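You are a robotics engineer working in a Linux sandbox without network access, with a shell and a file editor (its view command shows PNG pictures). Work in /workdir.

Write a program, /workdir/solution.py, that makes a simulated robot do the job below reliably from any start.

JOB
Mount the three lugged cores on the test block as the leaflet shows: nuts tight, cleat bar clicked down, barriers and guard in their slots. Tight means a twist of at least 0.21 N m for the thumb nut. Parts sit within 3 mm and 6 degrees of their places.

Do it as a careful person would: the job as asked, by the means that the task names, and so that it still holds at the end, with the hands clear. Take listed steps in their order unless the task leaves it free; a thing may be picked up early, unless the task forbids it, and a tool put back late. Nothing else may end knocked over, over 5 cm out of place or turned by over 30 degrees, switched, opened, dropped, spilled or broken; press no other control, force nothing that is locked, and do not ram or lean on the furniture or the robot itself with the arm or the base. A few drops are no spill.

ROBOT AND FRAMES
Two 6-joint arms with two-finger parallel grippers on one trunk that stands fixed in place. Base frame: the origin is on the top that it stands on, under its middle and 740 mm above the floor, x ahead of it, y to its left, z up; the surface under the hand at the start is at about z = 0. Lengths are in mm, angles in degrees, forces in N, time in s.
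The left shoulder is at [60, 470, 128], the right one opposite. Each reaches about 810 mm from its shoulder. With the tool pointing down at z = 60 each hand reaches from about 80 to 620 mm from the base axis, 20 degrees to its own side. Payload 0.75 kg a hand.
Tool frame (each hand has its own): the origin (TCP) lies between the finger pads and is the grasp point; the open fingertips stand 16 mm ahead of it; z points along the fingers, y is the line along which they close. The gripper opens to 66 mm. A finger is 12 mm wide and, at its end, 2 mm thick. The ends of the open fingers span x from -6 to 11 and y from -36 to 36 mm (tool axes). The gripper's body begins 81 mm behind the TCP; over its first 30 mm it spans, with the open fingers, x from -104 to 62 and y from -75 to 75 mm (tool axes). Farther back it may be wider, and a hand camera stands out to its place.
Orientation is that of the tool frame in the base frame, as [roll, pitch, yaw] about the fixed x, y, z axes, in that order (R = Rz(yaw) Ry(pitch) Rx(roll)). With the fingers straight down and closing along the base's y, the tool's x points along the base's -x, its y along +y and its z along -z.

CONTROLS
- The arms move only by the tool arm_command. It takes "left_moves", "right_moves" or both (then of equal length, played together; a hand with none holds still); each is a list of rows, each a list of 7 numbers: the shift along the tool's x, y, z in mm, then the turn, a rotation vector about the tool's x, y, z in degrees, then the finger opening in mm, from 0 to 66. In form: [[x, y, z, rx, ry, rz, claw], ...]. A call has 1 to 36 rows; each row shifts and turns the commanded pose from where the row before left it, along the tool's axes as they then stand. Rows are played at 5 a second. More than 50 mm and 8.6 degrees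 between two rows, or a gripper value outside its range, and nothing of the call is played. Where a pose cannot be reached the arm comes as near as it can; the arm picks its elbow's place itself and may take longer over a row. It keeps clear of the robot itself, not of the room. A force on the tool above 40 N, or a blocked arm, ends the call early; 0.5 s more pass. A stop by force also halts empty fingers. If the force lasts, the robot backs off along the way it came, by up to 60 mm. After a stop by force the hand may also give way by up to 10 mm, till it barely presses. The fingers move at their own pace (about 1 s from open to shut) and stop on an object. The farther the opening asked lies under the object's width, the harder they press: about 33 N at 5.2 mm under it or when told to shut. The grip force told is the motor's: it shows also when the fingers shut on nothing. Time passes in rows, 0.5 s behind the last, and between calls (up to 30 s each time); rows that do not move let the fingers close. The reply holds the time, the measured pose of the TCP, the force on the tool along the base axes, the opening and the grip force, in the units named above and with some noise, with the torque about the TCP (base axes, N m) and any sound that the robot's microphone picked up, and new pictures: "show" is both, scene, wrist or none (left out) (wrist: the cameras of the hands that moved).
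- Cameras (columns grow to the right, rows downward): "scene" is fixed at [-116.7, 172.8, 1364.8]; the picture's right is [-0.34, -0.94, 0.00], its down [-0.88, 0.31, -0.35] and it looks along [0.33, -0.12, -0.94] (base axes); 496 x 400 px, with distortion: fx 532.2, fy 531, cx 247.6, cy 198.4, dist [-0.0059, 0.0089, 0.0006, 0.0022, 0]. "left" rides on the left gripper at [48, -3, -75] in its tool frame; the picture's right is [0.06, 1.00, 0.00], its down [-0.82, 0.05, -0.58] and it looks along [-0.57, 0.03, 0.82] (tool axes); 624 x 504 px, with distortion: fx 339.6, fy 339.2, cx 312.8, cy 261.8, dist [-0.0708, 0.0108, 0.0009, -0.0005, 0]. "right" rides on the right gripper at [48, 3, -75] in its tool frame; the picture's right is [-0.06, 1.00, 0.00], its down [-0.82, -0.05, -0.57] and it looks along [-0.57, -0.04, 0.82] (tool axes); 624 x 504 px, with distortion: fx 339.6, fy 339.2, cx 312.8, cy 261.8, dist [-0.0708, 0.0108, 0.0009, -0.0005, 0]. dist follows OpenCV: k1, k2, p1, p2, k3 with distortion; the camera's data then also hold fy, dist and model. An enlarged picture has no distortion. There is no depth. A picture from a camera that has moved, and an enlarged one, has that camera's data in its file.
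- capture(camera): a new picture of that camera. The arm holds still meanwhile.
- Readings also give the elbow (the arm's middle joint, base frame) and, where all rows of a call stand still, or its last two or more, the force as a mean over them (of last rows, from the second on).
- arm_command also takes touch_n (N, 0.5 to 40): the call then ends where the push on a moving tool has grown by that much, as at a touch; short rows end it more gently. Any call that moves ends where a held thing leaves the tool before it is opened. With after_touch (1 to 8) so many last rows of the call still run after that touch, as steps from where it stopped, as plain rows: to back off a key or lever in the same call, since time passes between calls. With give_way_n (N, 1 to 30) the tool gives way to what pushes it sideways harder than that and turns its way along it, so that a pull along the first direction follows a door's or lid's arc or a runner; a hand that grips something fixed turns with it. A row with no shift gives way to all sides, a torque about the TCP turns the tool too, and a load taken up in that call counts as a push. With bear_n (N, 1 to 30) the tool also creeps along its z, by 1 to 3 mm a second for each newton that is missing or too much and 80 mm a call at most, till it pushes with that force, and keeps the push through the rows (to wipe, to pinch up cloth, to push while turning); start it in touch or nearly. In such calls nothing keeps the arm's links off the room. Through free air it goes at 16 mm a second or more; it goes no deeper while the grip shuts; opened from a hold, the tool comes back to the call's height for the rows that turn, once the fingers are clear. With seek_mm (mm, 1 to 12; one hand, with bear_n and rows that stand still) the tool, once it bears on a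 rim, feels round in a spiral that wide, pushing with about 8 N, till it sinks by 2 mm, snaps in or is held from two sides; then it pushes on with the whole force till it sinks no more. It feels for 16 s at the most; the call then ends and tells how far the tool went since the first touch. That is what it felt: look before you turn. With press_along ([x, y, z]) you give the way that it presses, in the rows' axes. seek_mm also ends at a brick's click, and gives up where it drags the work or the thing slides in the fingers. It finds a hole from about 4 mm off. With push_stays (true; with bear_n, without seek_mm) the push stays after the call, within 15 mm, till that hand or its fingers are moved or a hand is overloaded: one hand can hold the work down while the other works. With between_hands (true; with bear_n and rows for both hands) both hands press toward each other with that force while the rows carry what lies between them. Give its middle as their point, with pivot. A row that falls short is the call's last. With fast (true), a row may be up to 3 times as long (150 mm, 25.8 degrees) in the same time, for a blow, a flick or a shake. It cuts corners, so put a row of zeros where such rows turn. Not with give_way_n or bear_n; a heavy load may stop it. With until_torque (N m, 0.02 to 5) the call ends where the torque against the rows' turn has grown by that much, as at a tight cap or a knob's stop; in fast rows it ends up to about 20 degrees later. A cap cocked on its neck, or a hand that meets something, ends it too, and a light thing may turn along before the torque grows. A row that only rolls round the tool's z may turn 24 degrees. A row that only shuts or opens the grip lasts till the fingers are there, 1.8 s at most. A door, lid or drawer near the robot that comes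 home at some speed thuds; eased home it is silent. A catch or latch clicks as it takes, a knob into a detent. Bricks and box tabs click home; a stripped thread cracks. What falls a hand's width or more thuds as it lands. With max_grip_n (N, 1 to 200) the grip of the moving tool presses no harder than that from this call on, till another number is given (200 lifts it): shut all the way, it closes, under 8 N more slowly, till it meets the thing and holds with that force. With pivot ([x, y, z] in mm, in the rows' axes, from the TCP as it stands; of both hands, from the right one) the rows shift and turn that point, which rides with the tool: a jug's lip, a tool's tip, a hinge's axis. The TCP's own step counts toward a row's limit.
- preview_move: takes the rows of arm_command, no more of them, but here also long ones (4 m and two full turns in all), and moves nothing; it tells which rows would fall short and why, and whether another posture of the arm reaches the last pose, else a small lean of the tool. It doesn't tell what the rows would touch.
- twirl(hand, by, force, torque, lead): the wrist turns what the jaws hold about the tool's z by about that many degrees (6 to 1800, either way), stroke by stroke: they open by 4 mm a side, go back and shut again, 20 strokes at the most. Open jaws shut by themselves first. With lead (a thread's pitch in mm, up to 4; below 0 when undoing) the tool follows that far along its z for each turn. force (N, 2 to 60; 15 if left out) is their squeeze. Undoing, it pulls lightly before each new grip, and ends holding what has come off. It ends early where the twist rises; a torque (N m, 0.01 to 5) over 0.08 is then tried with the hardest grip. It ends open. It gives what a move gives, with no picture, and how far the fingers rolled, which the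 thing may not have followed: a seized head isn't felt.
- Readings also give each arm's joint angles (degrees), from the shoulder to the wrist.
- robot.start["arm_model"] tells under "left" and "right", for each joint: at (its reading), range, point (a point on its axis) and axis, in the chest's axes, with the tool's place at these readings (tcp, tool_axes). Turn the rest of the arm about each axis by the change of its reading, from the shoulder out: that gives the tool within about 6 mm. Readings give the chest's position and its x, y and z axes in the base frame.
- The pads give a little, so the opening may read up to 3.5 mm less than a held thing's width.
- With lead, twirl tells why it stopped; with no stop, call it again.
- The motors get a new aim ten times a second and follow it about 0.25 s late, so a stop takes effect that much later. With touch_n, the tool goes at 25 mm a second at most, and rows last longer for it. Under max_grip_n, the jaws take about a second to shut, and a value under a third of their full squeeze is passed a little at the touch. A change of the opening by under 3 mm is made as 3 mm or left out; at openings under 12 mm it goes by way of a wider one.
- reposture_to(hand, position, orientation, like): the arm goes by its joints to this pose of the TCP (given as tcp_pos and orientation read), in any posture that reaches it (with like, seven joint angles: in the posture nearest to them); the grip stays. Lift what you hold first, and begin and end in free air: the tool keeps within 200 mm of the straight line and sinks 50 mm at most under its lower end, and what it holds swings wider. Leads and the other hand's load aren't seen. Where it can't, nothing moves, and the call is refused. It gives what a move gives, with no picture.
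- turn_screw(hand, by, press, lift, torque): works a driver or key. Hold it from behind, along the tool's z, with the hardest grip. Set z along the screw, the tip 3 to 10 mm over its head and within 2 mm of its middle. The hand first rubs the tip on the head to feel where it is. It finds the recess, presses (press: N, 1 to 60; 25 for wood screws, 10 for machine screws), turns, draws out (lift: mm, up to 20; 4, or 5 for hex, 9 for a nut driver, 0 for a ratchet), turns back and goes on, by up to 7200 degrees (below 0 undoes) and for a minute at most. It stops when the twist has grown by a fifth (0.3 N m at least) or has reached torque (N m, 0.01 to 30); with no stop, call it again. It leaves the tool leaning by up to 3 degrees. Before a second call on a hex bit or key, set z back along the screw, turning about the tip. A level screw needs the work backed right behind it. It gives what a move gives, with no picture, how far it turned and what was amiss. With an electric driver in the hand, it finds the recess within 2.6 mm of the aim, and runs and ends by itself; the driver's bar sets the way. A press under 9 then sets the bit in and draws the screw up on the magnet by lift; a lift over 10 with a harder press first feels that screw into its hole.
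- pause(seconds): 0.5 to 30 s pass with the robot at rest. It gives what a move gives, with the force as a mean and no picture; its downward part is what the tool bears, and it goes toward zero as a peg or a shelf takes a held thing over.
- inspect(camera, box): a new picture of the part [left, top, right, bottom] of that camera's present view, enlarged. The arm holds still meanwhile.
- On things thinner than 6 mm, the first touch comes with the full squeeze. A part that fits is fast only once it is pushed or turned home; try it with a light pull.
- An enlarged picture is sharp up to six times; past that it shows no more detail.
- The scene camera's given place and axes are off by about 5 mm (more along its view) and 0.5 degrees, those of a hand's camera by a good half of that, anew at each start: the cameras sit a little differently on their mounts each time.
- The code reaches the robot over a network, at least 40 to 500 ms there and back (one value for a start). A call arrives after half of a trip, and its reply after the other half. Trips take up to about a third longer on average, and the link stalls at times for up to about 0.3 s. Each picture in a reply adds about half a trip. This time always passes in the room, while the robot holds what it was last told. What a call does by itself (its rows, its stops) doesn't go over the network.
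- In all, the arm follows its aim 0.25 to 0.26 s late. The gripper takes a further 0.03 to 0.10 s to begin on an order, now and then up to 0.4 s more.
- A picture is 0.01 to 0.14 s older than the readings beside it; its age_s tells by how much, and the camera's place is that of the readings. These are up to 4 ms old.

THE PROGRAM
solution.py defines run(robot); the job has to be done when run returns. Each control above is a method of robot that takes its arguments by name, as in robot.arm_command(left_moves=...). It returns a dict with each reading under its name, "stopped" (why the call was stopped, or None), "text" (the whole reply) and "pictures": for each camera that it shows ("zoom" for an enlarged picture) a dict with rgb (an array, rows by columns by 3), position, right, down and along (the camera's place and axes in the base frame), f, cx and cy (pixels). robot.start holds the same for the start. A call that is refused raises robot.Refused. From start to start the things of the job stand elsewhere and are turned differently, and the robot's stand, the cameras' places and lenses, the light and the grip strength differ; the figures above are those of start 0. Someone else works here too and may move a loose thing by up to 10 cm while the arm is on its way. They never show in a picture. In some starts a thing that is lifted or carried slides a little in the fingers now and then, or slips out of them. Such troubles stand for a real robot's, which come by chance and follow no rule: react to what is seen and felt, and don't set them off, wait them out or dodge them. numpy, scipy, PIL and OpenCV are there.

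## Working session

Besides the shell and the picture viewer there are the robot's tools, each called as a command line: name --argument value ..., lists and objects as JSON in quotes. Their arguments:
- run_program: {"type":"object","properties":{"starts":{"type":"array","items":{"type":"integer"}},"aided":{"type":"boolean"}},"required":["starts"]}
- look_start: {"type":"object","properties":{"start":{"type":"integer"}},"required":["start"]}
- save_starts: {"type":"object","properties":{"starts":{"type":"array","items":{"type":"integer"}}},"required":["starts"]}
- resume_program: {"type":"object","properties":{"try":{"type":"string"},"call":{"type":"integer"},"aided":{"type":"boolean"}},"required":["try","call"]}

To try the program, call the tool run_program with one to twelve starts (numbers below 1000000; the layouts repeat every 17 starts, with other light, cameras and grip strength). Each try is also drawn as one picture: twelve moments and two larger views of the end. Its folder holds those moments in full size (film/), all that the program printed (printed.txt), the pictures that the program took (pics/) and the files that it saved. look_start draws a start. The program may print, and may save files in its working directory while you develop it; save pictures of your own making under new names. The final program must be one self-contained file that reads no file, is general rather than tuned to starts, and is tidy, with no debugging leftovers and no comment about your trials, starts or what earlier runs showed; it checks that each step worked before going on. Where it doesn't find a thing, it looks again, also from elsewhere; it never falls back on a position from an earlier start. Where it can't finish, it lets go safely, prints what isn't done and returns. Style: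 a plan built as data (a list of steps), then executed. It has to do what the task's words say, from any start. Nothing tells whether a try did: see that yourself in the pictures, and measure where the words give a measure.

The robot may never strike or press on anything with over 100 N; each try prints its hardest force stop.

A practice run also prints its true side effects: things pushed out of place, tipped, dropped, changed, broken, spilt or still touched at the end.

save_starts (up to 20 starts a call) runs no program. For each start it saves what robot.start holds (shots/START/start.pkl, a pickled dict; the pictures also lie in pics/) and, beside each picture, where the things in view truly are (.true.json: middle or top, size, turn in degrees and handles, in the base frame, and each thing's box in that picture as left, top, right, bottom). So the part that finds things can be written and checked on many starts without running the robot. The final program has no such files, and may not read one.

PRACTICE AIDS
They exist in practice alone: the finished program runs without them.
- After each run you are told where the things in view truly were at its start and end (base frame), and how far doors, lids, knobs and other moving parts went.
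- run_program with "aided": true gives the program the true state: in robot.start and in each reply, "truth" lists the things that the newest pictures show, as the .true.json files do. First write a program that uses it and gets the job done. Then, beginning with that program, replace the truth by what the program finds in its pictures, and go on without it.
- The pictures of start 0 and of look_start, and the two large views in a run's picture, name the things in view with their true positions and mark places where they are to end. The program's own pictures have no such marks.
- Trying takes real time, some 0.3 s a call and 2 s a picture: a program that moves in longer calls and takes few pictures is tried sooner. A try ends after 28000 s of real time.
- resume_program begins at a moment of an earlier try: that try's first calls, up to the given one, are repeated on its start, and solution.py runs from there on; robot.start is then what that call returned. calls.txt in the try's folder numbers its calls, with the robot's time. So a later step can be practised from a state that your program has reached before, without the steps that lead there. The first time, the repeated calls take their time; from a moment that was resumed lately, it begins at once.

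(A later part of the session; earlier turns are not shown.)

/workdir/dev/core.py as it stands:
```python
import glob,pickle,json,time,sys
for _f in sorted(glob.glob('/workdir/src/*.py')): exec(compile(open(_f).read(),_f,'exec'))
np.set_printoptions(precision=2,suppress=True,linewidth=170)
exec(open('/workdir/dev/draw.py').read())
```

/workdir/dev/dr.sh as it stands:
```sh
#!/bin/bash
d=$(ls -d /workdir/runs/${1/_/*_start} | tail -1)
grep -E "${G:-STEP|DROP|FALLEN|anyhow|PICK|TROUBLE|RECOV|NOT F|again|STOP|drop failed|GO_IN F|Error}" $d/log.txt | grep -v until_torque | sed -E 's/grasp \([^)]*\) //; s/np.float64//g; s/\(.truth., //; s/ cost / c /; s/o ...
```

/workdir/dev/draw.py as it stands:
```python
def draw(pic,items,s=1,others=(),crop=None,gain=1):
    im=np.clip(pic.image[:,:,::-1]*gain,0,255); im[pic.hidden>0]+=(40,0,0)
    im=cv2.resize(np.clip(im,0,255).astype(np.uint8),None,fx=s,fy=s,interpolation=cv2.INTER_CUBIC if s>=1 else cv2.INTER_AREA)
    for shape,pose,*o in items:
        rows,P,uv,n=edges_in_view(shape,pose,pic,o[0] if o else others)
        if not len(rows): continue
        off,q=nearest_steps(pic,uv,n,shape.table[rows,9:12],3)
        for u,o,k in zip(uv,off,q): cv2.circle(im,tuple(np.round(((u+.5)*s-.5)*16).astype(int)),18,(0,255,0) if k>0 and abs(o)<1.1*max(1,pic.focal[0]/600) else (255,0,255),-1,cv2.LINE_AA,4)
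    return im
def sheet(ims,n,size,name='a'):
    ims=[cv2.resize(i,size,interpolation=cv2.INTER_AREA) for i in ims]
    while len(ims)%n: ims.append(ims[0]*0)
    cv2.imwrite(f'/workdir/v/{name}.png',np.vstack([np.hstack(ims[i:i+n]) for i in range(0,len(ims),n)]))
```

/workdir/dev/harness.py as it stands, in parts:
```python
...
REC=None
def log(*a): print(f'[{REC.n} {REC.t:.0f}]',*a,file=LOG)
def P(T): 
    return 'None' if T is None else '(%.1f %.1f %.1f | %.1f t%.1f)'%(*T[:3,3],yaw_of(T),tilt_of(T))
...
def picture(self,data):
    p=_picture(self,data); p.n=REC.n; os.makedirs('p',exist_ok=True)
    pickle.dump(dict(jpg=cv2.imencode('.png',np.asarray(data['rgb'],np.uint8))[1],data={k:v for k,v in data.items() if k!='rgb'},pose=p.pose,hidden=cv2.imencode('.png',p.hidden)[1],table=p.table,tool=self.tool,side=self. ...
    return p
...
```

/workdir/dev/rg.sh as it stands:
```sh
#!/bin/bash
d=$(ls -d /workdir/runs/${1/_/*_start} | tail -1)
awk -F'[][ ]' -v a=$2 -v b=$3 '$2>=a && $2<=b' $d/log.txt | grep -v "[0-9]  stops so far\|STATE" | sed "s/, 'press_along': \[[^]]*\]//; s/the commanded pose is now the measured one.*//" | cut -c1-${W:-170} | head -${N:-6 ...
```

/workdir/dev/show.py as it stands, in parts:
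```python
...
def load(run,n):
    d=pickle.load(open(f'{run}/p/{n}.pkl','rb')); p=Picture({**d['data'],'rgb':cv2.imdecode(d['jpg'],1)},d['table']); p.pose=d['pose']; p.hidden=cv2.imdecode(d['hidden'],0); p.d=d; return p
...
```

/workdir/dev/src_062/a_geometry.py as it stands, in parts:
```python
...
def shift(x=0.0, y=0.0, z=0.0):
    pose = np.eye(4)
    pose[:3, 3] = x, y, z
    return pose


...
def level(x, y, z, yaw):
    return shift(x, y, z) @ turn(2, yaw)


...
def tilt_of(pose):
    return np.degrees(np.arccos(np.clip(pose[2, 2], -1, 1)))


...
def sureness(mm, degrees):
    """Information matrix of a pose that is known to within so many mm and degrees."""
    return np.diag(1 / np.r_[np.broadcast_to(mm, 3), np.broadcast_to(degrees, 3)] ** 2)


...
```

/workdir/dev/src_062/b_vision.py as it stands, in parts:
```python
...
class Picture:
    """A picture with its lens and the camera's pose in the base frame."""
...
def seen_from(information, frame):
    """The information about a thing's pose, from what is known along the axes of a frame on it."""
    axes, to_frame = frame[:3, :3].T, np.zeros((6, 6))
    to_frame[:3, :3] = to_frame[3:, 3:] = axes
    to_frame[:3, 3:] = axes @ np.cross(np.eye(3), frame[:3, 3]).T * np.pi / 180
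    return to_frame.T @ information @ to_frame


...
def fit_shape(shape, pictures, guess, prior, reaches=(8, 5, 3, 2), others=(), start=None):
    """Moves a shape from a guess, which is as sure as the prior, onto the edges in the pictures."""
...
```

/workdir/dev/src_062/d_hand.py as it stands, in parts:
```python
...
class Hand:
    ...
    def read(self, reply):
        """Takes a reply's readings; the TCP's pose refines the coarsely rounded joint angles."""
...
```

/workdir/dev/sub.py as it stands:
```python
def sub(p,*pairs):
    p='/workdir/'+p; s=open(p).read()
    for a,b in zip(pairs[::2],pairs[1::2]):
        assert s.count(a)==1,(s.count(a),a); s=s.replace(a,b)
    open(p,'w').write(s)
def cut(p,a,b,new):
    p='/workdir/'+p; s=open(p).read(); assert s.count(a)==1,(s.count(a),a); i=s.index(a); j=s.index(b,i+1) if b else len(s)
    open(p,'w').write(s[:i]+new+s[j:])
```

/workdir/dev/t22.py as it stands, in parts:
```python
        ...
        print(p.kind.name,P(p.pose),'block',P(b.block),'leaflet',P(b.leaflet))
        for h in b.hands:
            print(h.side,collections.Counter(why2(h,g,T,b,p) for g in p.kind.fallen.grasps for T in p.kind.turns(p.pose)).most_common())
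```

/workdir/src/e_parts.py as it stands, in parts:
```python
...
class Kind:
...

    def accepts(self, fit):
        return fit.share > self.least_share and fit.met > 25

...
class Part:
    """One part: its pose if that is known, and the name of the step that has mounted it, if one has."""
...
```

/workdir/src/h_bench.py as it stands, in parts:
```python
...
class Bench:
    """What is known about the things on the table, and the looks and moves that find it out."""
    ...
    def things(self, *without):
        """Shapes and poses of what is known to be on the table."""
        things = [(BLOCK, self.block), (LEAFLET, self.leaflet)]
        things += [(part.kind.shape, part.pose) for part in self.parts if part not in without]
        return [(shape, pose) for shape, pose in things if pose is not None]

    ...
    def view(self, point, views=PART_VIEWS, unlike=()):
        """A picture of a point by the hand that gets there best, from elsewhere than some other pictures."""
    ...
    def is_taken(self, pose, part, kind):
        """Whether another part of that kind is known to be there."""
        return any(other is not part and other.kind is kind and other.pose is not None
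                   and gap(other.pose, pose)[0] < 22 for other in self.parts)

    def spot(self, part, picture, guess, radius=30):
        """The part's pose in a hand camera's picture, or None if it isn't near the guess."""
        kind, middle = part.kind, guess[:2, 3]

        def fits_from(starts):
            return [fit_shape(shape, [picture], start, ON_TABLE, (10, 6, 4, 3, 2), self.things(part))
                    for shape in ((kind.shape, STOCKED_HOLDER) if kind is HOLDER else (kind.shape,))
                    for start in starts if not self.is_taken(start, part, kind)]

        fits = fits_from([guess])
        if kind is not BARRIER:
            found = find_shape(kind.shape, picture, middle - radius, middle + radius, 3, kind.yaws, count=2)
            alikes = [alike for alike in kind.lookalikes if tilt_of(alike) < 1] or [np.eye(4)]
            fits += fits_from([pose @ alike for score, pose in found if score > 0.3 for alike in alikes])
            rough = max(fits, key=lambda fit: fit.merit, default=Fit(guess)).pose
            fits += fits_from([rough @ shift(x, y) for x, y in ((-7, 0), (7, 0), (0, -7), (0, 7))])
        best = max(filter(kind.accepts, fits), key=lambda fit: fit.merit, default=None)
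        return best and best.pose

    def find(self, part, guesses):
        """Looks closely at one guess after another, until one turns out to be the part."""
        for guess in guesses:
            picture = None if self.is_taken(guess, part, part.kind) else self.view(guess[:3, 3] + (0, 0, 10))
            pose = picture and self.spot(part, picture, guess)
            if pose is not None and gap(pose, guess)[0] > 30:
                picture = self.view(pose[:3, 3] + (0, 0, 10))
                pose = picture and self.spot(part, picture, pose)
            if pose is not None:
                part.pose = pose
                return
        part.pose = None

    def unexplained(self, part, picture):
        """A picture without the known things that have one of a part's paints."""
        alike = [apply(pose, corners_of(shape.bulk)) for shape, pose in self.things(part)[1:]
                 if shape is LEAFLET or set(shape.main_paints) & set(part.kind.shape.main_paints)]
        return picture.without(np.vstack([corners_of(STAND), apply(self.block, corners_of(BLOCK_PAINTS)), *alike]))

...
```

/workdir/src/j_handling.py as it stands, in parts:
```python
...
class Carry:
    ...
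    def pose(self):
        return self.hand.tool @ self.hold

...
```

View /workdir/v/a.png

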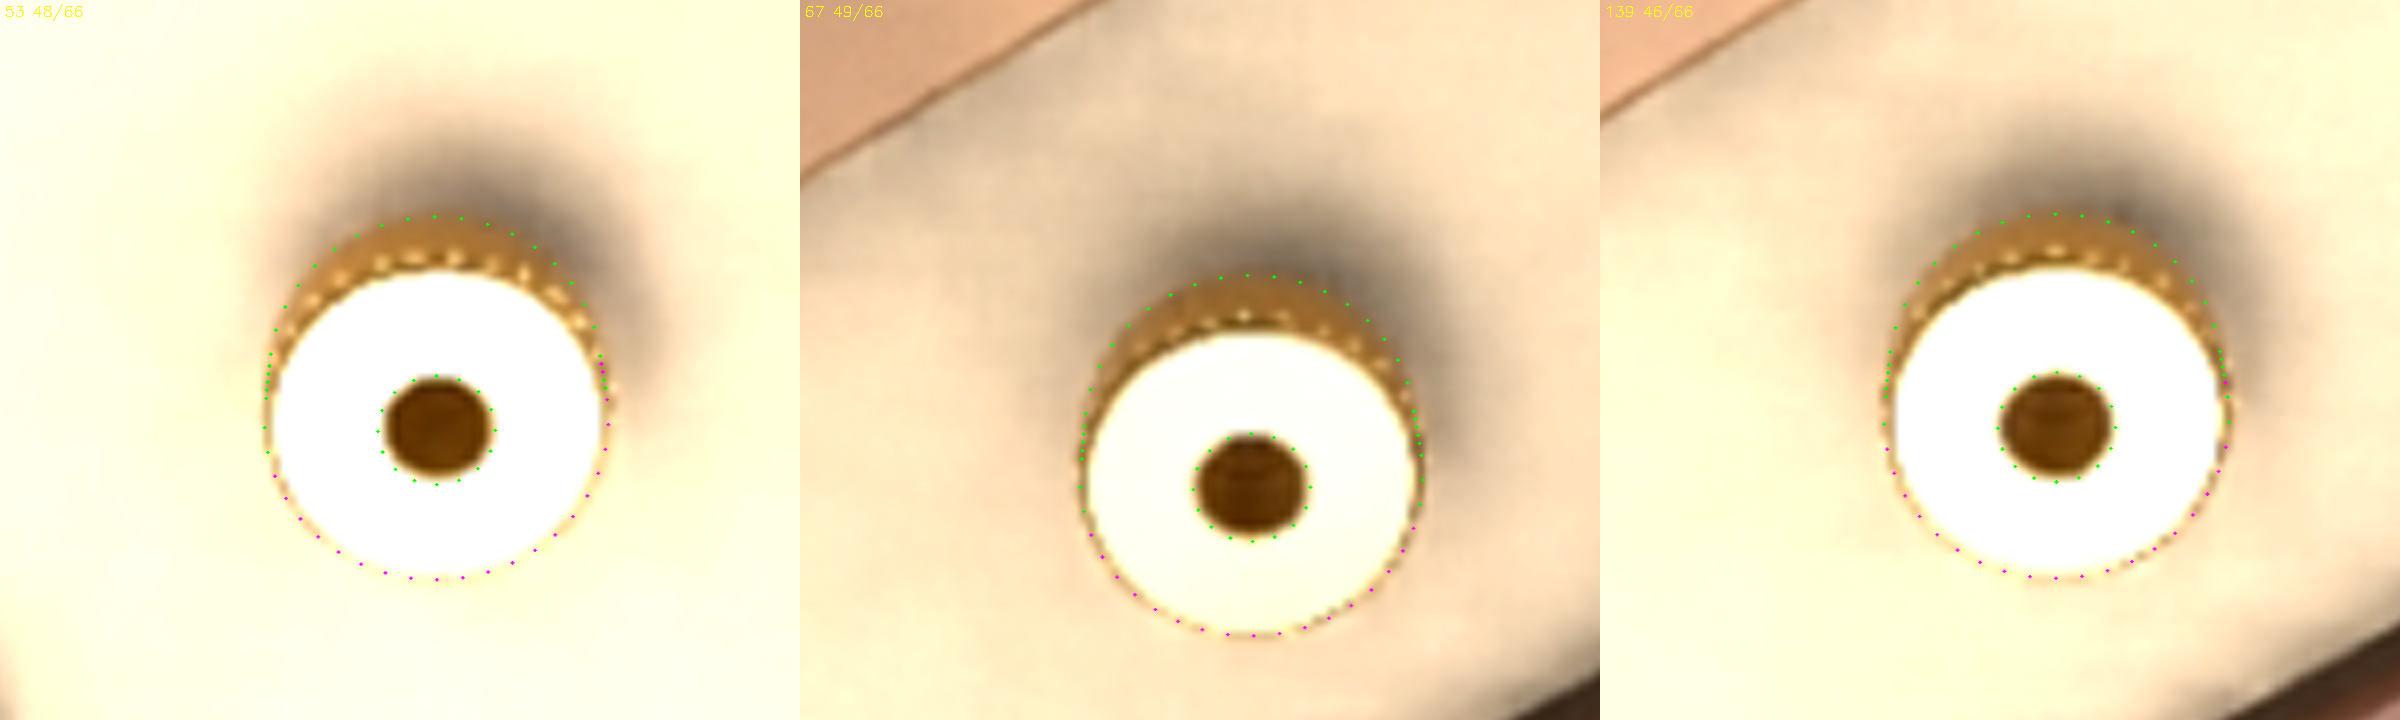

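```bash
cd /workdir; grep -n "spot" dev/harness.py dev/respot.py dev/spots.py | cut -c1-330; cat > /tmp/e.py <<'E'
exec(open('/workdir/dev/sub.py').read())
sub('src/h_bench.py','''"""The part's pose in a hand camera's picture, or None if it isn't near the guess."""''','''"""The best fit of the part near a guess in a hand camera's picture."""''',
'''        best = max(filter(kind.accepts, fits), key=lambda fit: fit.merit, default=None)
        return best and best.pose
''','''        return max(fits, key=lambda fit: (kind.accepts(fit), fit.merit), default=Fit(guess))
''')
cut('src/h_bench.py','    def find(self, part','    def unexplained(','''    def find(self, part, guesses):
        """Looks closely at one guess after another, in doubt from other sides too, until one is the part."""
        kind, part.pose = part.kind, None
        for guess in guesses:
            pictures = []
            while len(pictures) < 3 and not self.is_taken(guess, part, kind):
                pictures.append(self.view(guess[:3, 3] + (0, 0, 10), unlike=pictures))
                fit = self.spot(part, pictures[-1], guess) if pictures[-1] else Fit(guess)
                if kind.accepts(fit) and gap(fit.pose, guess)[0] < 30:
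                    part.pose = fit.pose
                    return
                if not kind.accepts(fit, leniency=0.8):
                    break
                guess = fit.pose

''')
sub('src/e_parts.py','''    def accepts(self, fit):
        return fit.share > self.least_share and fit.met > 25''','''    def accepts(self, fit, leniency=1.0):
        return fit.share > leniency * self.least_share and fit.met > 25''')
E
python3 /tmp/e.py; cat dev/spots.py | head -30
```

```text
dev/harness.py:63:wrap_log(Bench,'spot',lambda r,b,part,p,g,radius=30: log('spot',part.kind.name,P(g),'->',P(r),[(f[5],f[4]) for f in FITS if f[0]==p.n and f[1]==part.kind.name]))
dev/respot.py:1:"""offline: re-run spot on all saved spot pictures"""
dev/respot.py:10:        m=re.match(r'\[(\d+) \d+\] spot (.*?) \(.*-> (None|\(.*?\)) (\[.*\])',l)
dev/respot.py:22:        off.fit_shape=fs2; r=b.spot(part,p,fs[0][2]); off.fit_shape=old_fs
dev/respot.py:26:pickle.dump(out,open('/tmp/respot.pkl','wb'))
dev/spots.py:7:        m=re.match(r'\[(\d+) \d+\] spot (.*?) \(.*-> (None|\(.*?\)) (\[.*\])',l)
import glob,re,collections,sys
acc=collections.defaultdict(list); rej=collections.defaultdict(list)
for f in sorted(glob.glob('/workdir/runs/*/log.txt')):
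    r=f.split('/')[-2]
    if int(r[:3])<int(sys.argv[1]): continue
    for l in open(f):
        m=re.match(r'\[(\d+) \d+\] spot (.*?) \(.*-> (None|\(.*?\)) (\[.*\])',l)
        if not m: continue
        fs=eval(m[4]); 
        if not fs: continue
        met,seen=max(fs,key=lambda f:f[0]**2/max(f[1],1)); k=m[2].split()[-1]
        (rej if m[3]=='None' else acc)[k].append((round(met/max(seen,1),2),seen,r[:3]+'_'+r[9:],int(m[1])))
for k in acc:
    print(k,len(acc[k]),'lowest accepted',sorted(acc[k])[:6]); print('   ',len(rej[k]),'highest rejected',sorted(rej[k])[::-1][:6])
```

```bash
cd /workdir; cat > /tmp/e.py <<'E'
exec(open('/workdir/dev/sub.py').read())
sub('src/h_bench.py','''        kind, part.pose = part.kind, None
        for guess in guesses:''','''        kind = part.kind
        for guess in guesses:''','''                guess = fit.pose

''','''                guess = fit.pose
        part.pose = None

''')
sub('dev/harness.py',"log('spot',part.kind.name,P(g),'->',P(r),","log('spot',part.kind.name,P(g),'->',P(r.pose if part.kind.accepts(r) else None),")
E
python3 /tmp/e.py; python3 dev/spots.py 59; python3 dev/build.py; awk 'length>120' solution.py; python3 -m pyflakes solution.py; python3 dev/build.py dev; sed -n 95,135p dev/harness.py | cut -c1-220
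```

```text
guard 30 lowest accepted [(0.94, 118, '062_2025', 84), (0.94, 127, '059_2009', 34), (0.95, 129, '061_2009', 35), (0.96, 130, '062_2026', 32), (1.0, 125, '059_2016', 34), (1.0, 126, '059_2014', 34)]
    5 highest rejected [(0.31, 135, '062_2025', 34), (0.26, 144, '059_2006', 665), (0.26, 133, '059_2015', 34), (0.26, 130, '062_2022', 37), (0.2, 131, '062_2022', 35)]
holder 28 lowest accepted [(0.81, 203, '062_2029', 37), (0.82, 205, '061_2017', 36), (0.83, 203, '062_2019', 37), (0.83, 203, '062_2022', 40), (0.83, 204, '059_2015', 37), (0.83, 204, '061_2015', 37)]
    39 highest rejected [(0.62, 98, '059_2011', 140), (0.59, 91, '059_2011', 130), (0.52, 93, '059_2011', 112), (0.47, 99, '059_2011', 162), (0.42, 106, '059_2011', 118), (0.38, 72, '059_2011', 134)]
barrier 57 lowest accepted [(0.73, 55, '062_2021', 40), (0.75, 55, '062_2029', 41), (0.76, 55, '062_2019', 41), (0.78, 55, '059_2013', 96), (0.78, 55, '059_2015', 39), (0.78, 55, '059_2015', 41)]
    39 highest rejected [(0.27, 55, '062_2028', 575), (0.22, 55, '062_2028', 591), (0.22, 55, '062_2028', 577), (0.11, 55, '062_2028', 598), (0.11, 55, '062_2028', 584), (0.11, 55, '059_2011', 164)]
bar 29 lowest accepted [(0.8, 181, '059_2012', 43), (0.8, 185, '062_2029', 43), (0.92, 166, '059_2013', 60), (0.92, 181, '062_2020', 534), (0.93, 186, '062_2022', 46), (0.94, 186, '062_2020', 39)]
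    1 highest rejected [(0.48, 109, '062_2019', 44)]
core 88 lowest accepted [(0.85, 117, '062_2022', 54), (0.86, 120, '059_2013', 99), (0.88, 112, '059_2010', 44), (0.88, 119, '059_2013', 103), (0.88, 119, '062_2020', 58), (0.88, 119, '062_2021', 45)]
    14 highest rejected [(0.74, 99, '062_2018', 263), (0.74, 39, '062_2018', 271), (0.69, 86, '062_2021', 130), (0.69, 39, '062_2018', 265), (0.67, 27, '062_2018', 267), (0.63, 27, '062_2018', 273)]
nut 86 lowest accepted [(0.76, 67, '062_2025', 55), (0.84, 75, '059_2011', 63), (0.86, 73, '059_2017', 56), (0.89, 66, '059_2016', 49), (0.89, 66, '062_2023', 53), (0.89, 74, '061_2011', 49)]
    96 highest rejected [(1.0, 8, '062_2025', 141), (1.0, 6, '062_2019', 90), (1.0, 4, '062_2019', 130), (1.0, 3, '062_2025', 128), (0.9, 10, '062_2018', 211), (0.88, 8, '062_2025', 347)]
2432 lines
MOVES=[]
_follow=Hand.follow
def follow(self,path,*a,**o):
    q0,s0=self.joints,self.drag; r=_follow(self,path,*a,**o)
    if len(path): MOVES.append((REC.n,self.side,q0,s0,np.array(path),self.joints,self.drag,r,sys._getframe(1).f_code.co_name,sys._getframe(2).f_code.co_name,self.reply[self.side+'_ft_force']))
    return r
Hand.follow=follow
def finish(): pickle.dump(FITS,open('fits.pkl','wb')); pickle.dump(MOVES,open('moves.pkl','wb')); pickle.dump(({a:b for a,b in REC.start.items() if a not in('pictures','truth')},CALLS),open('calls.pkl','wb'))
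def wrap_fn(name,after=None,before=None):
    old=globals()[name]
    def f(*a,**k):
        if before: before(*a,**k)
        try: r=old(*a,**k)
        except Trouble as e:
            if not getattr(e,'logged',0): log('TROUBLE in',name,':',e); e.logged=1
            raise
        if after: after(r,*a,**k)
        return r
    globals()[name]=f
SEEN=set(); ON_STEP=[]
def _step(b,step):
    if step not in SEEN:
        SEEN.add(step); save_state(b,str(PLAN.index(step)))
        for f in ON_STEP: f(b,step)
    log('STEP',step.name)
wrap_fn('mount',before=_step)
wrap_fn('check',lambda r,b,h,part,ob: log(' CHECK',part.kind.name,TW(between(b.block@ob,part.kind.nearest_turn(part.pose,b.block@ob))),FITS[-1][5],FITS[-1][4]))
wrap_log(Tightening,'run',before=lambda t: log('TIGHTEN',t.hand.side,TW(to_twist(t.grasp.pose)),t.middle,t.sweep,'h %.1f'%t.height))
TWISTS=[]
wrap_log(Tightening,'swing',lambda r,t,a,b,o,**k: TWISTS.append('%.2f'%t.hand.twist) if o==0 else None)
wrap_log(Hand,'play',lambda r,h,rows,**k: TWISTS.append('%.2f/%.0f'%(h.twist,np.linalg.norm(r[h.side+'_ft_force']))) if TWISTS and '|' in TWISTS else None)
wrap_log(Tightening,'draw_tight',lambda r,t: (log(' tight',r,'h %.1f fr %.2f'%(t.height,np.median(t.frictions)),*TWISTS),TWISTS.clear()),before=lambda t: TWISTS.append('|'))
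wrap_log(Hand,'press',lambda r,h,n,**k: log(' pressed',n,P(h.tool),h.reply[h.side+'_ft_force']))
def truth_near(kind,pose):
    ts=REC.truth or []; ts=ts.get('things',[]) if isinstance(ts,dict) else ts
    ts=[t for t in ts if kind.name.split()[-1] in t['name'] and 'centre' in t]
    if not ts or pose is None: return 'truth',[(t['centre'],t.get('tilt')) for t in ts]
    t=min(ts,key=lambda t:np.linalg.norm(np.array(t['centre'])-apply(pose,kind.middle))); return 'truth',t['centre'],t.get('tilt'),TW(apply(pose,kind.middle))
def _fa(r,shape,pics,starts,alikes,others):
    for p in pics: FITS.append((p.n,name_of(shape),r.pose,r.pose,r.seen,r.met,[(name_of(s) if s is not LEAFLET else None,q) for s,q in others]))
    log(' anyhow',name_of(shape),[p.n for p in pics],len(starts),P(r.pose),r.met,r.seen)
python3.13: No module named pyflakes
```

```bash
cd /workdir; sed -n 84,94p dev/harness.py | cut -c1-420; tail -22 dev/harness.py | cut -c1-200; sed -n 236,244p runs/062_start2024/calls.txt | cut -c1-120; cat >> solution.py <<'E'

PLAN=PLAN[:4]
_r=run
def run(robot): _r(robot,'062_start2024/state_3.pkl')
E
cat solution.py
```

```text
    hs=b.hands; rb=b.robot
    st=dict(hands=[{k:v for k,v in h.__dict__.items() if k not in('robot','held','reply')} for h in hs],held=[h.held and (b.parts.index(h.held[0]),h.held[1]) for h in hs],bench={k:v for k,v in b.__dict__.items() if k not in('robot','hands','parts','calm_scene')},calm=b.calm_scene and dict(image=b.calm_scene.image.astype(np.uint8),table=b.calm_scene.table),parts=[{k:v for k,v in p.__dict__.items() if k not in('kind','
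    pickle.dump(st,open(f'state_{name}.pkl','wb')); log('STATE',name)
def load_state(robot,path):
    st=pickle.load(open(glob.glob('/workdir/runs/'+path)[0],'rb')); b=Bench.__new__(Bench); b.__dict__.update(st['bench']); b.robot=robot; b.hands=[]; b.calm_scene=None
    if st.get('calm'): b.calm_scene=Picture.__new__(Picture); b.calm_scene.__dict__.update(st['calm'])
    b.parts=[Part(k) for k in KINDS for _ in range(k.count)]
    for p,d in zip(b.parts,st['parts']): p.__dict__.update(d); p.failed_holds=[]
    for d,held in zip(st['hands'],st['held']):
        h=Hand.__new__(Hand); h.__dict__.update(d); h.robot=robot; h.held=held and (b.parts[held[0]],held[1]); b.hands.append(h)
    REC.n=st['n']; return b
    ts=[t for t in ts if kind.name.split()[-1] in t['name'] and 'centre' in t]
    if not ts or pose is None: return 'truth',[(t['centre'],t.get('tilt')) for t in ts]
    t=min(ts,key=lambda t:np.linalg.norm(np.array(t['centre'])-apply(pose,kind.middle))); return 'truth',t['centre'],t.get('tilt'),TW(apply(pose,kind.middle))
def _fa(r,shape,pics,starts,alikes,others):
    for p in pics: FITS.append((p.n,name_of(shape),r.pose,r.pose,r.seen,r.met,[(name_of(s) if s is not LEAFLET else None,q) for s,q in others]))
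    log(' anyhow',name_of(shape),[p.n for p in pics],len(starts),P(r.pose),r.met,r.seen)
wrap_fn('fit_anyhow',_fa)
wrap_log(Bench,'find_fallen',lambda r,b,part,point,tries=2: log('FALLEN',part.kind.name,TW(point),'->',P(part.pose),part.fallen,truth_near(part.kind,part.pose)))
_run=run
def run(robot,state=None):
    global PLAN
    robot=start(robot)
    try:
        if state:
            b=load_state(robot,state)
            for p in b.parts:
                if p.mounted is True: p.mounted=min((s for s in PLAN if s.kind is p.kind),key=lambda s:gap(b.block@s.place,p.pose)[0]).name
            carry_out(b)
        else: _run(robot)
    except Trouble as e: log('END',e)
    except Exception: log(traceback.format_exc()); raise
    finally: log('FINISHED'); finish()
236 525.4 s arm_command
237 526.5 s arm_command
238 529.2 s arm_command
239 531.0 s arm_command
240 533.8 s arm_command
241 541.2 s arm_command
242 542.2 s arm_command
243 542.3 s capture
244 546.5 s arm_command
exec(open('/workdir/dev/harness.py').read())

PLAN=PLAN[:4]
_r=run
def run(robot): _r(robot,'062_start2024/state_3.pkl')
```

```bash
cd /workdir; cat > /tmp/e.py <<'E'
exec(open('/workdir/dev/sub.py').read())
sub('dev/harness.py',"    REC.n=st['n']; return b","""    for h in b.hands:
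        if h.side+'_tcp_pos' in robot.start: h.read(robot.start)
    REC.n=st['n']; return b""")
E
python3 /tmp/e.py; python3 -c "exec(open('/workdir/solution.py').read())" && echo fine
```

```text
fine
```

resume_program --try "062_start2024" --call 242

```text
start 2024: the program ran to its end; ended at 2773 s after 607 calls; force stops 0; side effects: none; picture: runs/063_start2024/film.png
truly, at the start (base frame, mm): lugged core middle [102.0, 179.0, 9.0], turned -82.0 degrees; lugged core middle [292.0, 276.0, 9.0], turned -86.0 degrees; lugged core middle [121.0, 293.0, 9.0], turned -63.0 degrees; phase barrier middle [278.0, -183.0, 42.0], turned -88.0 degrees; phase barrier middle [279.0, -243.0, 42.0], turned -88.0 degrees; terminal guard middle [423.0, 463.0, 47.0], turned 59.0 degrees; thumb nut middle [467.0, 117.0, 9.0], turned -100.0 degrees; thumb nut middle [427.0, -89.0, 9.0], turned 95.0 degrees; thumb nut middle [201.0, -169.0, 9.0], turned 95.0 degrees; cleat bar middle [461.0, -264.0, 12.0], turned 173.0 degrees; slotted plywood holder middle [278.0, -213.0, 13.0], turned -88.0 degrees; leaflet middle [620.0, 109.0, 133.0], turned -89.0 degrees
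truly, at the end (base frame, mm): lugged core middle [258.0, 50.0, 41.0], turned -90.0 degrees; lugged core middle [258.0, -25.0, 41.0], turned -90.0 degrees; lugged core middle [258.0, 125.0, 41.0], turned -91.0 degrees; phase barrier middle [278.0, -183.0, 42.0], turned -88.0 degrees; phase barrier middle [279.0, -243.0, 42.0], turned -88.0 degrees; terminal guard middle [423.0, 463.0, 47.0], turned 59.0 degrees; thumb nut middle [320.0, 124.0, 45.0], turned -65.0 degrees; thumb nut middle [427.0, -89.0, 9.0], turned 95.0 degrees; thumb nut middle [201.0, -169.0, 9.0], turned 95.0 degrees; cleat bar middle [461.0, -264.0, 12.0], turned 173.0 degrees; leaflet middle [621.0, 109.0, 133.0], turned -89.0 degrees; slotted plywood holder middle [278.0, -213.0, 13.0], turned -88.0 degrees
```

```bash
cd /workdir; G="STEP|DROP|FALLEN|PICK|TROUBLE|STOP|CHECK" W=150 N=60 dev/dr.sh 063_2024 0 1000; grep -c spot runs/063_start2024/log.txt
```

```text
222 STEP thumb nut tight on the red core
229  CHECK red core (0 0 0 0 -0 0.1) 94 100
229 PICK thumb nut left c 3 0 (507 114 0 | 1 t0.0) -> (318 123 43 | -12 t0.0) 
253 TROUBLE in sight_hold : the thumb nut isn't in the fingers as it should be
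263 STEP thumb nut tight on the red core
267  CHECK red core (0 1 0 0 -1 0.2) 92 99
267 PICK thumb nut left c 2 0 (506 114 0 | 1 t0.0) -> (318 123 43 | -12 t0.0) 
298 TROUBLE in check : the thumb nut doesn't sit in its place
298 STEP thumb nut tight on the red core
302 PICK thumb nut left c 0 0 (316 126 42 | -2 t0.8) -> (330 240 0 | -42 t0.0) 
304 TROUBLE in sight_part : the thumb nut is no longer where it was
305 STEP thumb nut tight on the red core
309 PICK thumb nut left c 0 0 (316 126 41 | -5 t0.4) -> (330 240 0 | -42 t0.0) 
313 TROUBLE in sight_part : the thumb nut is no longer where it was
314 STEP thumb nut tight on the red core
401 TROUBLE in run : the nut doesn't get tight
401 STEP thumb nut tight on the red core
488 TROUBLE in run : the nut doesn't get tight
488 STEP thumb nut tight on the red core
573 TROUBLE in run : the nut doesn't get tight
573 STEP thumb nut tight on the red core
658 TROUBLE in run : the nut doesn't get tight
658 STEP thumb nut tight on the red core
743 TROUBLE in run : the nut doesn't get tight
743 STEP thumb nut tight on the red core
829 TROUBLE in run : the nut doesn't get tight
5
```

```bash
cd /workdir; W=200 N=75 dev/rg.sh 063_2024 222 402
```

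```text
[222 0] STEP thumb nut tight on the red core
[225 547] spot thumb nut (465.8 114.9 0.2 | -2.0 t0.0) -> None [(0, 67), (12, 67), (8, 67), (14, 68), (7, 67), (8, 67)]
[227 550] spot thumb nut (505.3 110.7 0.0 | -4.0 t0.0) -> (507.2 114.6 -0.3 | -4.4 t0.0) [(49, 67), (50, 66), (49, 67), (39, 64), (49, 67), (50, 67)]
[229 560]  CHECK red core (0.1 0.9 0.0 0.4 -0.7 0.1) 94 100
[229 560] PICK thumb nut left grasp (-2.8 0.0 22.7 0.0 160.0 0.0) cost 3.9 0.5 open 51 51 (507.2 114.6 0.0 | 1.6 t0.0) -> (318.3 123.6 43.0 | -12.0 t0.0) 
[231 576]  part (-0.5 -0.6 -1.0 -0.2 0.1 6.5) 52 67
[233 578]  part (1.3 0.4 -3.1 0.0 0.3 4.3) 47 67
[236 582]  settled 2 el 69 (-0.3 0.6 -0.1) (-0.2 0.1 0.1)
[238 586]  lowered 1.0 True F [3.5, -5.0, 8.9]
[242 591]  hold (-0.8 -0.2 1.3 0.1 2.5 -0.2) 33 58 slid 33 58 w 27.1
[244 595]  hold (-0.8 -0.2 1.3 0.1 2.5 -0.2) 33 59 w 27.1
[244 595]    block (-0.3 0.6 -0.1 0.1 0.1 0.0) 219 251 part off (1.1 0.1 53.8 0.0 -0.1 0.5)
[246 597]  hold (-0.8 -0.2 1.3 0.1 2.5 -0.2) 30 59 w 27.1
[246 597]    block (-0.3 0.6 -0.2 0.1 0.1 0.1) 190 224 part off (-2.1 0.6 18.9 0.0 0.1 -0.2)
[248 599]  hold (-0.8 -0.2 1.3 0.1 2.5 -0.2) 27 59 w 27.1
[248 599]    block (-0.4 0.6 -0.0 0.1 0.1 0.1) 170 196 part off (-0.4 -1.7 10.9 -0.0 -0.1 -0.5)
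[251 604]  settled 3 el 109 (0.0 0.4 -0.8) (-0.4 0.4 -0.3)
[252 605]  lowered 0.5 True F [0.1, -1.7, 3.6]
[253 605] TROUBLE in sight_hold : the thumb nut isn't in the fingers as it should be
[255 610]  hold (-2.5 -0.2 1.4 -0.0 2.7 -0.1) 24 55 w 25.9
[255 610]    block  24 55 part off (1.4 1.1 54.8 -0.1 0.3 0.3)
[257 613]  hold (-2.5 -0.2 1.4 -0.0 2.7 -0.1) 30 57 w 25.9
[257 613]    block  30 57 part off (0.4 1.0 14.9 0.2 0.0 0.2)
[259 614]  hold (-2.5 -0.2 1.4 -0.0 2.7 -0.1) 27 56 w 25.9
[259 614]    block  27 56 part off (0.3 -0.2 7.6 0.1 0.1 -0.1)
[260 616]  lowered 0.1 True F [0.4, 0.2, 3.3]
[261 616]  hold (-2.5 -0.2 1.4 -0.0 2.7 -0.1) 26 57 w 25.9
[261 616]    block  26 57 part off (-0.6 -0.4 -0.5 0.1 0.2 -0.1)
[261 616]  GO_IN True (-0.6 -0.4 -0.5 0.1 0.2 -0.1) F [0.4, 0.2, 3.3]
[263 620] STEP thumb nut tight on the red core
[267 638]  CHECK red core (0.2 1.0 0.0 0.5 -1.5 0.2) 92 99
[267 638] PICK thumb nut left grasp (-3.6 0.0 22.5 0.0 156.0 0.0) cost 2.6 0.6 open 51 51 (506.6 114.2 0.0 | 1.5 t0.0) -> (318.3 123.6 43.0 | -12.0 t0.0) 
[269 649]  part (1.2 -0.3 -1.3 -0.1 0.3 7.9) 47 67
[271 651]  part (1.1 0.4 -1.9 -0.0 0.2 0.2) 46 72
[275 657]  settled 3 el 73 (-0.2 -0.3 -0.3) (0.0 0.1 0.1)
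[277 660]  lowered 0.3 True F [2.1, -4.0, 7.9]
[281 666]  hold (0.2 -0.1 0.6 -0.6 1.1 -0.1) 28 58 slid 28 58 w 25.9
[283 670]  hold (0.2 -0.1 0.6 -0.6 1.1 -0.1) 27 58 w 25.9
[283 670]    block (-0.3 0.2 -0.1 0.1 0.1 0.1) 216 255 part off (-0.5 0.4 54.0 0.0 0.1 0.1)
[285 672]  hold (0.2 -0.1 0.6 -0.6 1.1 -0.1) 29 58 w 25.9
[285 672]    block (-0.4 0.6 -0.2 0.1 0.1 0.2) 189 228 part off (-0.9 -0.0 19.5 -0.2 -0.0 -0.1)
[287 674]  hold (0.2 -0.1 0.6 -0.6 1.1 -0.1) 24 59 w 25.9
[287 674]    block (-0.4 0.7 0.1 0.1 0.1 0.2) 170 196 part off (-0.9 -1.0 9.7 0.1 0.1 -0.5)
[289 677]  settled 2 el 111 (-0.2 0.5 -0.8) (-0.4 0.1 0.1)
[291 679]  lowered -0.6 True F [0.5, -0.6, 3.5]
[292 679]  hold (0.2 -0.1 0.6 -0.6 1.1 -0.1) 24 58 w 25.9
[292 679]    block (-0.4 0.6 0.2 0.0 0.1 0.1) 149 165 part off (0.3 0.6 -1.1 0.4 -0.3 0.0)
[292 679]  GO_IN True (0.3 0.6 -1.1 0.4 -0.3 0.0) F [0.5, -0.6, 3.5]
[298 690] TROUBLE in check : the thumb nut doesn't sit in its place
[298 690] STEP thumb nut tight on the red core
[302 702] spot thumb nut (319.7 125.8 43.0 | -11.9 t0.8) -> (316.0 126.7 42.5 | -2.0 t0.8) [(59, 66), (19, 28), (58, 66), (57, 66), (50, 66), (59, 66)]
[302 702] PICK thumb nut left grasp (1.0 0.0 23.0 0.0 180.0 0.0) cost 0.1 0.0 open 51 51 (316.0 126.7 42.5 | -2.0 t0.8) -> (330.0 240.0 0.0 | -42.0 t0.0) 
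[304 718] TROUBLE in sight_part : the thumb nut is no longer where it was
[305 721] STEP thumb nut tight on the red core
[309 731] spot thumb nut (316.0 126.7 42.5 | -2.0 t0.8) -> (316.2 126.4 41.7 | 12.6 t0.4) [(54, 67), (20, 28), (58, 66), (59, 66), (50, 66), (58, 66)]
[309 731] PICK thumb nut left grasp (2.5 0.0 22.8 -0.0 -172.0 -0.0) cost 0.2 0.2 open 51 51 (316.2 126.4 41.7 | -5.4 t0.4) -> (330.0 240.0 0.0 | -42.0 t0.0) 
[311 746]  part (1.3 -2.9 -0.6 0.0 -0.1 6.8) 44 66
[313 747] TROUBLE in sight_part : the thumb nut is no longer where it was
[314 750] STEP thumb nut tight on the red core
[318 760] spot thumb nut (317.3 123.5 41.1 | 1.4 t0.3) -> (316.8 125.4 39.9 | -17.3 t0.3) [(53, 66), (19, 29), (53, 66), (53, 66), (56, 66), (53, 66)]
[318 760] TIGHTEN left (1.0 0.0 23.0 0.0 180.0 0.0) 90 42 h 3.9
[325 780]  settled 3 el 93 (-0.4 0.4 -0.8) (-0.4 -0.2 0.2)
[327 782]  lowered -0.2 True F [-0.6, -1.4, 3.3]
[401 1093] TROUBLE in run : the nut doesn't get tight
[401 1093] STEP thumb nut tight on the red core
```

```bash
cd /workdir/dev; cat respot.py; nproc; grep -h "FALLEN" ../runs/05[4-9]*/log.txt ../runs/06*/log.txt | grep -v "None False" | head -3 | cut -c1-220;  grep -h "anyhow" ../runs/058*/log.txt | head -2
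```

```text
"""offline: re-run spot on all saved spot pictures"""
from off import *
import show, re, os, collections, off
KN={k.name:k for k in KINDS}; show.SH['leaflet']=LEAFLET
out=[]
for d in sorted(glob.glob('/workdir/runs/0*')):
    if int(d.split('/')[-1][:3])<int(sys.argv[1]) or not os.path.exists(d+'/fits.pkl') or not os.path.exists(d+'/log.txt'): continue
    F=pickle.load(open(d+'/fits.pkl','rb')); done=set()
    for l in open(d+'/log.txt'):
        m=re.match(r'\[(\d+) \d+\] spot (.*?) \(.*-> (None|\(.*?\)) (\[.*\])',l)
        if not m or (m[1],m[2]) in done or int(m[1])>200: continue
        done.add((m[1],m[2])); n=int(m[1]); kind=KN[m[2]]; fs=[f for f in F if f[0]==n and f[1]==kind.name]
        if not fs or not os.path.exists(f'{d}/p/{n}.pkl'): continue
        q=show.load(d,n); p=Picture.__new__(Picture); p.__dict__.update(q.__dict__)
        b=Bench.__new__(Bench); b.block=b.leaflet=None; part=Part(kind); b.parts=[part]
        for o,T in fs[0][6]:
            if o=='block': b.block=T
            elif o is None: b.leaflet=T
            else: b.parts.append(Part(KN[o],T))
        allf=[]; old_fs=fit_shape
        def fs2(*a,**k): f=old_fs(*a,**k); allf.append(f); return f
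        off.fit_shape=fs2; r=b.spot(part,p,fs[0][2]); off.fit_shape=old_fs
        ok=[f for f in fs if f[5]/max(f[4],1)>(0.55 if kind is HOLDER else kind.least_share) and f[5]>25]
        old=max(ok or fs,key=lambda f:f[5]**2/max(f[4],1)); new=max(filter(kind.accepts,allf),key=lambda f:f.merit,default=None) or max(allf,key=lambda f:f.merit)
        out.append((kind.name.split()[-1],d[-13:],n,m[3]!='None',r is not None,old[5]/max(old[4],1),new.share,new.seen,misplacement(kind,new.pose,old[3])))
pickle.dump(out,open('/tmp/respot.pkl','wb'))
for o in out:
    if o[3]!=o[4] or o[4] and o[8][0]>1.5: print(*o[:5],'%.2f %.2f %d'%o[5:8],TW(o[8]))
for k in {o[0] for o in out}:
    a=sorted(o[6] for o in out if o[0]==k and o[4]); r=sorted(o[6] for o in out if o[0]==k and not o[4] and o[7]>40)
    print(k,len(a),np.array(a[:5]),len(r),np.array(r[-4:]))
2
[463 1086] FALLEN yellow core (409.5 401.1 15.9) -> (424.4 375.0 11.4 | -60.1 t103.5) True ('truth', [413.0, 383.0, 10.0], 103, '(420.8 381.4 9.6)')
[495 1164] FALLEN yellow core (409.4 400.7 13.9) -> (404.7 398.2 5.6 | -151.0 t47.0) True ('truth', [404.0, 403.0, 12.0], 45, '(409.3 401.1 10.7)')
[202 459] FALLEN yellow core (251.6 474.9 16.0) -> (282.5 464.6 18.0 | -83.6 t179.5) True ('truth', [281.0, 466.0, 9.0], 180, '(282.5 464.5 10.5)')
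[83 240]  anyhow red core* [78, 80, 83] 70 (184.8 229.3 15.9 | -160.5 t138.0) 296 339
[110 312]  anyhow red core* [106, 108, 110] 71 (210.3 272.1 11.9 | -89.5 t104.5) 257 302
```

```bash
cd /workdir/dev; cat > rival.py <<'E'
"""offline: upright fit against tilted rivals, on upright parts and on fallen ones"""
from off import *
import show, re, os, collections
KN={k.name:k for k in KINDS}; out=[]
def bench(kind,others):
    b=Bench.__new__(Bench); b.block=b.leaflet=None; part=Part(kind); b.parts=[part]
    for o,T in others:
        if o=='block': b.block=T
        elif o is None: b.leaflet=T
        elif o in KN: b.parts.append(Part(KN[o],T))
    return b,part
def pic(d,n):
    q=show.load(d,n); p=Picture.__new__(Picture); p.__dict__.update(q.__dict__); return p
def test(d,n,kind,others,guess,tilt):
    if not os.path.exists(f'{d}/p/{n}.pkl'): return
    b,part=bench(kind,others); p=pic(d,n); fit=b.spot(part,p,guess)
    if not kind.accepts(fit): out.append((kind.name.split()[-1],d[-13:],n,tilt,None)); return
    same=fit_shape(kind.fallen.shape,[p],fit.pose,ON_TABLE,(4,3,2),b.things(part))
    rs=[fit_shape(kind.fallen.shape,[p],fit.pose@a,seen_from(sureness(3,3),shift(*kind.middle)),(8,5,3,2),b.things(part)) for a in kind.lookalikes if tilt_of(a)>20]
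    r=max((r for r in rs if tilt_of(r.pose)>20),key=lambda f:f.merit,default=Fit(guess))
    out.append((kind.name.split()[-1],d[-13:],n,tilt,(round(fit.share,2),round(same.share,2),round(r.share,2),round(r.merit/same.merit,2),round(tilt_of(r.pose)))))
for d in sorted(glob.glob('/workdir/runs/0*')):
    k=int(d.split('/')[-1][:3])
    if k<50 or not os.path.exists(d+'/fits.pkl') or not os.path.exists(d+'/log.txt'): continue
    F=pickle.load(open(d+'/fits.pkl','rb')); last=None
    for l in open(d+'/log.txt'):
        m=re.match(r'\[(\d+) \d+\] spot (.*?) \(.*-> (\(.*?\)) (\[.*\])',l)
        if m and k>=59 and m[2] in KN and KN[m[2]] not in (HOLDER,BARRIER,GUARD):
            n=int(m[1]); fs=[f for f in F if f[0]==n and f[1]==m[2]]
            if fs: test(d,n,KN[m[2]],fs[0][6],fs[0][2],180 if k==63 else 0)
        m=re.match(r'\[(\d+) \d+\]  anyhow (.*?)\*? (\[.*\]) ',l)
        if m: last=eval(m[3])
        m=re.match(r'\[(\d+) \d+\] FALLEN (.*?) \(.*-> \((\S+) (\S+) (\S+) \| (\S+) t(\S+)\)',l)
        if m and last and float(m[7])>15 and KN[m[2]] not in (BARRIER,GUARD):
            for n in last:
                fs=[f for f in F if f[0]==n]
                if fs: test(d,n,KN[m[2]],fs[-1][6],level(float(m[3]),float(m[4]),0,float(m[6])),round(float(m[7])))
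pickle.dump(out,open('/tmp/rival.pkl','wb'))
for k in ('nut','core','bar'):
    up=[o for o in out if o[0]==k and o[3]==0 and o[4]]; fa=[o for o in out if o[0]==k and o[3]]
    print(k,len(up),'upright, highest rivals',sorted((o[4][3],o[4][1],o[4][2],o[1],o[2]) for o in up)[-5:])
    acc=[o for o in fa if o[4]]; print('  fallen',len(fa),'accepted as upright',len(acc))
    for o in sorted(acc,key=lambda o:o[4][3])[:12]: print('    ',*o[1:])
E
time python3 rival.py 2>&1 | tail -60 | cut -c1-330
```

```text
nut 86 upright, highest rivals [(0.82, 0.93, 0.74, '062_start2024', 53), (0.82, 0.94, 0.74, '059_start2017', 60), (0.83, 0.93, 0.74, '061_start2017', 54), (0.83, 0.95, 0.76, '062_start2027', 52), (0.97, 0.86, 0.73, '059_start2016', 49)]
  fallen 82 accepted as upright 20
     062_start2024 249 176 (1.0, 1.0, 0.92, 1.17, 176)
     /058_start230 487 180 (1.0, 1.0, 0.98, 1.27, 177)
     063_start2024 318 180 (0.85, 0.82, 0.89, 1.54, 179)
     /051_start209 1046 178 (0.85, 0.85, 0.9, 1.62, 177)
     /058_start229 293 178 (0.79, 0.76, 0.87, 1.68, 176)
     063_start2024 309 180 (0.89, 0.76, 0.86, 1.68, 179)
     /051_start209 1080 177 (0.82, 0.79, 0.91, 1.69, 178)
     /051_start209 1084 177 (0.79, 0.77, 0.9, 1.75, 177)
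     062_start2026 515 179 (0.82, 0.8, 0.93, 1.75, 179)
     /058_start229 319 178 (0.8, 0.73, 0.86, 1.78, 177)
     /058_start230 627 180 (0.8, 0.77, 0.91, 1.8, 177)
     /051_start209 1082 177 (0.82, 0.77, 0.92, 1.82, 178)
core 88 upright, highest rivals [(1.04, 0.91, 0.97, '059_start2007', 45), (1.05, 0.9, 0.96, '062_start2025', 48), (1.07, 0.91, 0.98, '059_start2008', 48), (1.07, 0.91, 0.98, '062_start2024', 158), (1.14, 0.88, 0.98, '062_start2024', 46)]
  fallen 282 accepted as upright 105
     /051_start209 366 138 (0.84, 0.85, 0.84, 0.98, 95)
     /051_start209 168 108 (0.83, 0.83, 0.82, 0.99, 32)
     /053_start209 455 103 (0.8, 0.8, 0.79, 1.0, 97)
     /058_start232 603 68 (1.0, 1.0, 1.0, 1.0, 30)
     /051_start205 656 138 (0.96, 0.96, 0.97, 1.03, 30)
     /058_start228 203 105 (0.77, 0.78, 1.0, 1.07, 90)
     /051_start205 722 102 (1.0, 1.0, 0.81, 1.09, 146)
     /057_start214 135 104 (1.0, 1.0, 1.0, 1.09, 90)
     /056_start212 280 136 (1.0, 1.0, 0.85, 1.1, 146)
     /056_start212 280 136 (1.0, 1.0, 0.85, 1.1, 146)
     /051_start209 392 103 (0.8, 0.79, 0.83, 1.11, 90)
     /057_start210 318 103 (0.87, 0.87, 0.93, 1.11, 60)
bar 29 upright, highest rivals [(0.61, 0.91, 0.96, '062_start2020', 39), (0.66, 0.87, 0.94, '062_start2020', 534), (0.72, 0.97, 1.0, '062_start2026', 41), (0.75, 0.92, 0.97, '059_start2009', 43), (0.76, 0.93, 0.98, '061_start2009', 44)]
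  fallen 6 accepted as upright 0
real	3m32.581s
user	3m25.332s
sys	0m6.592s
```

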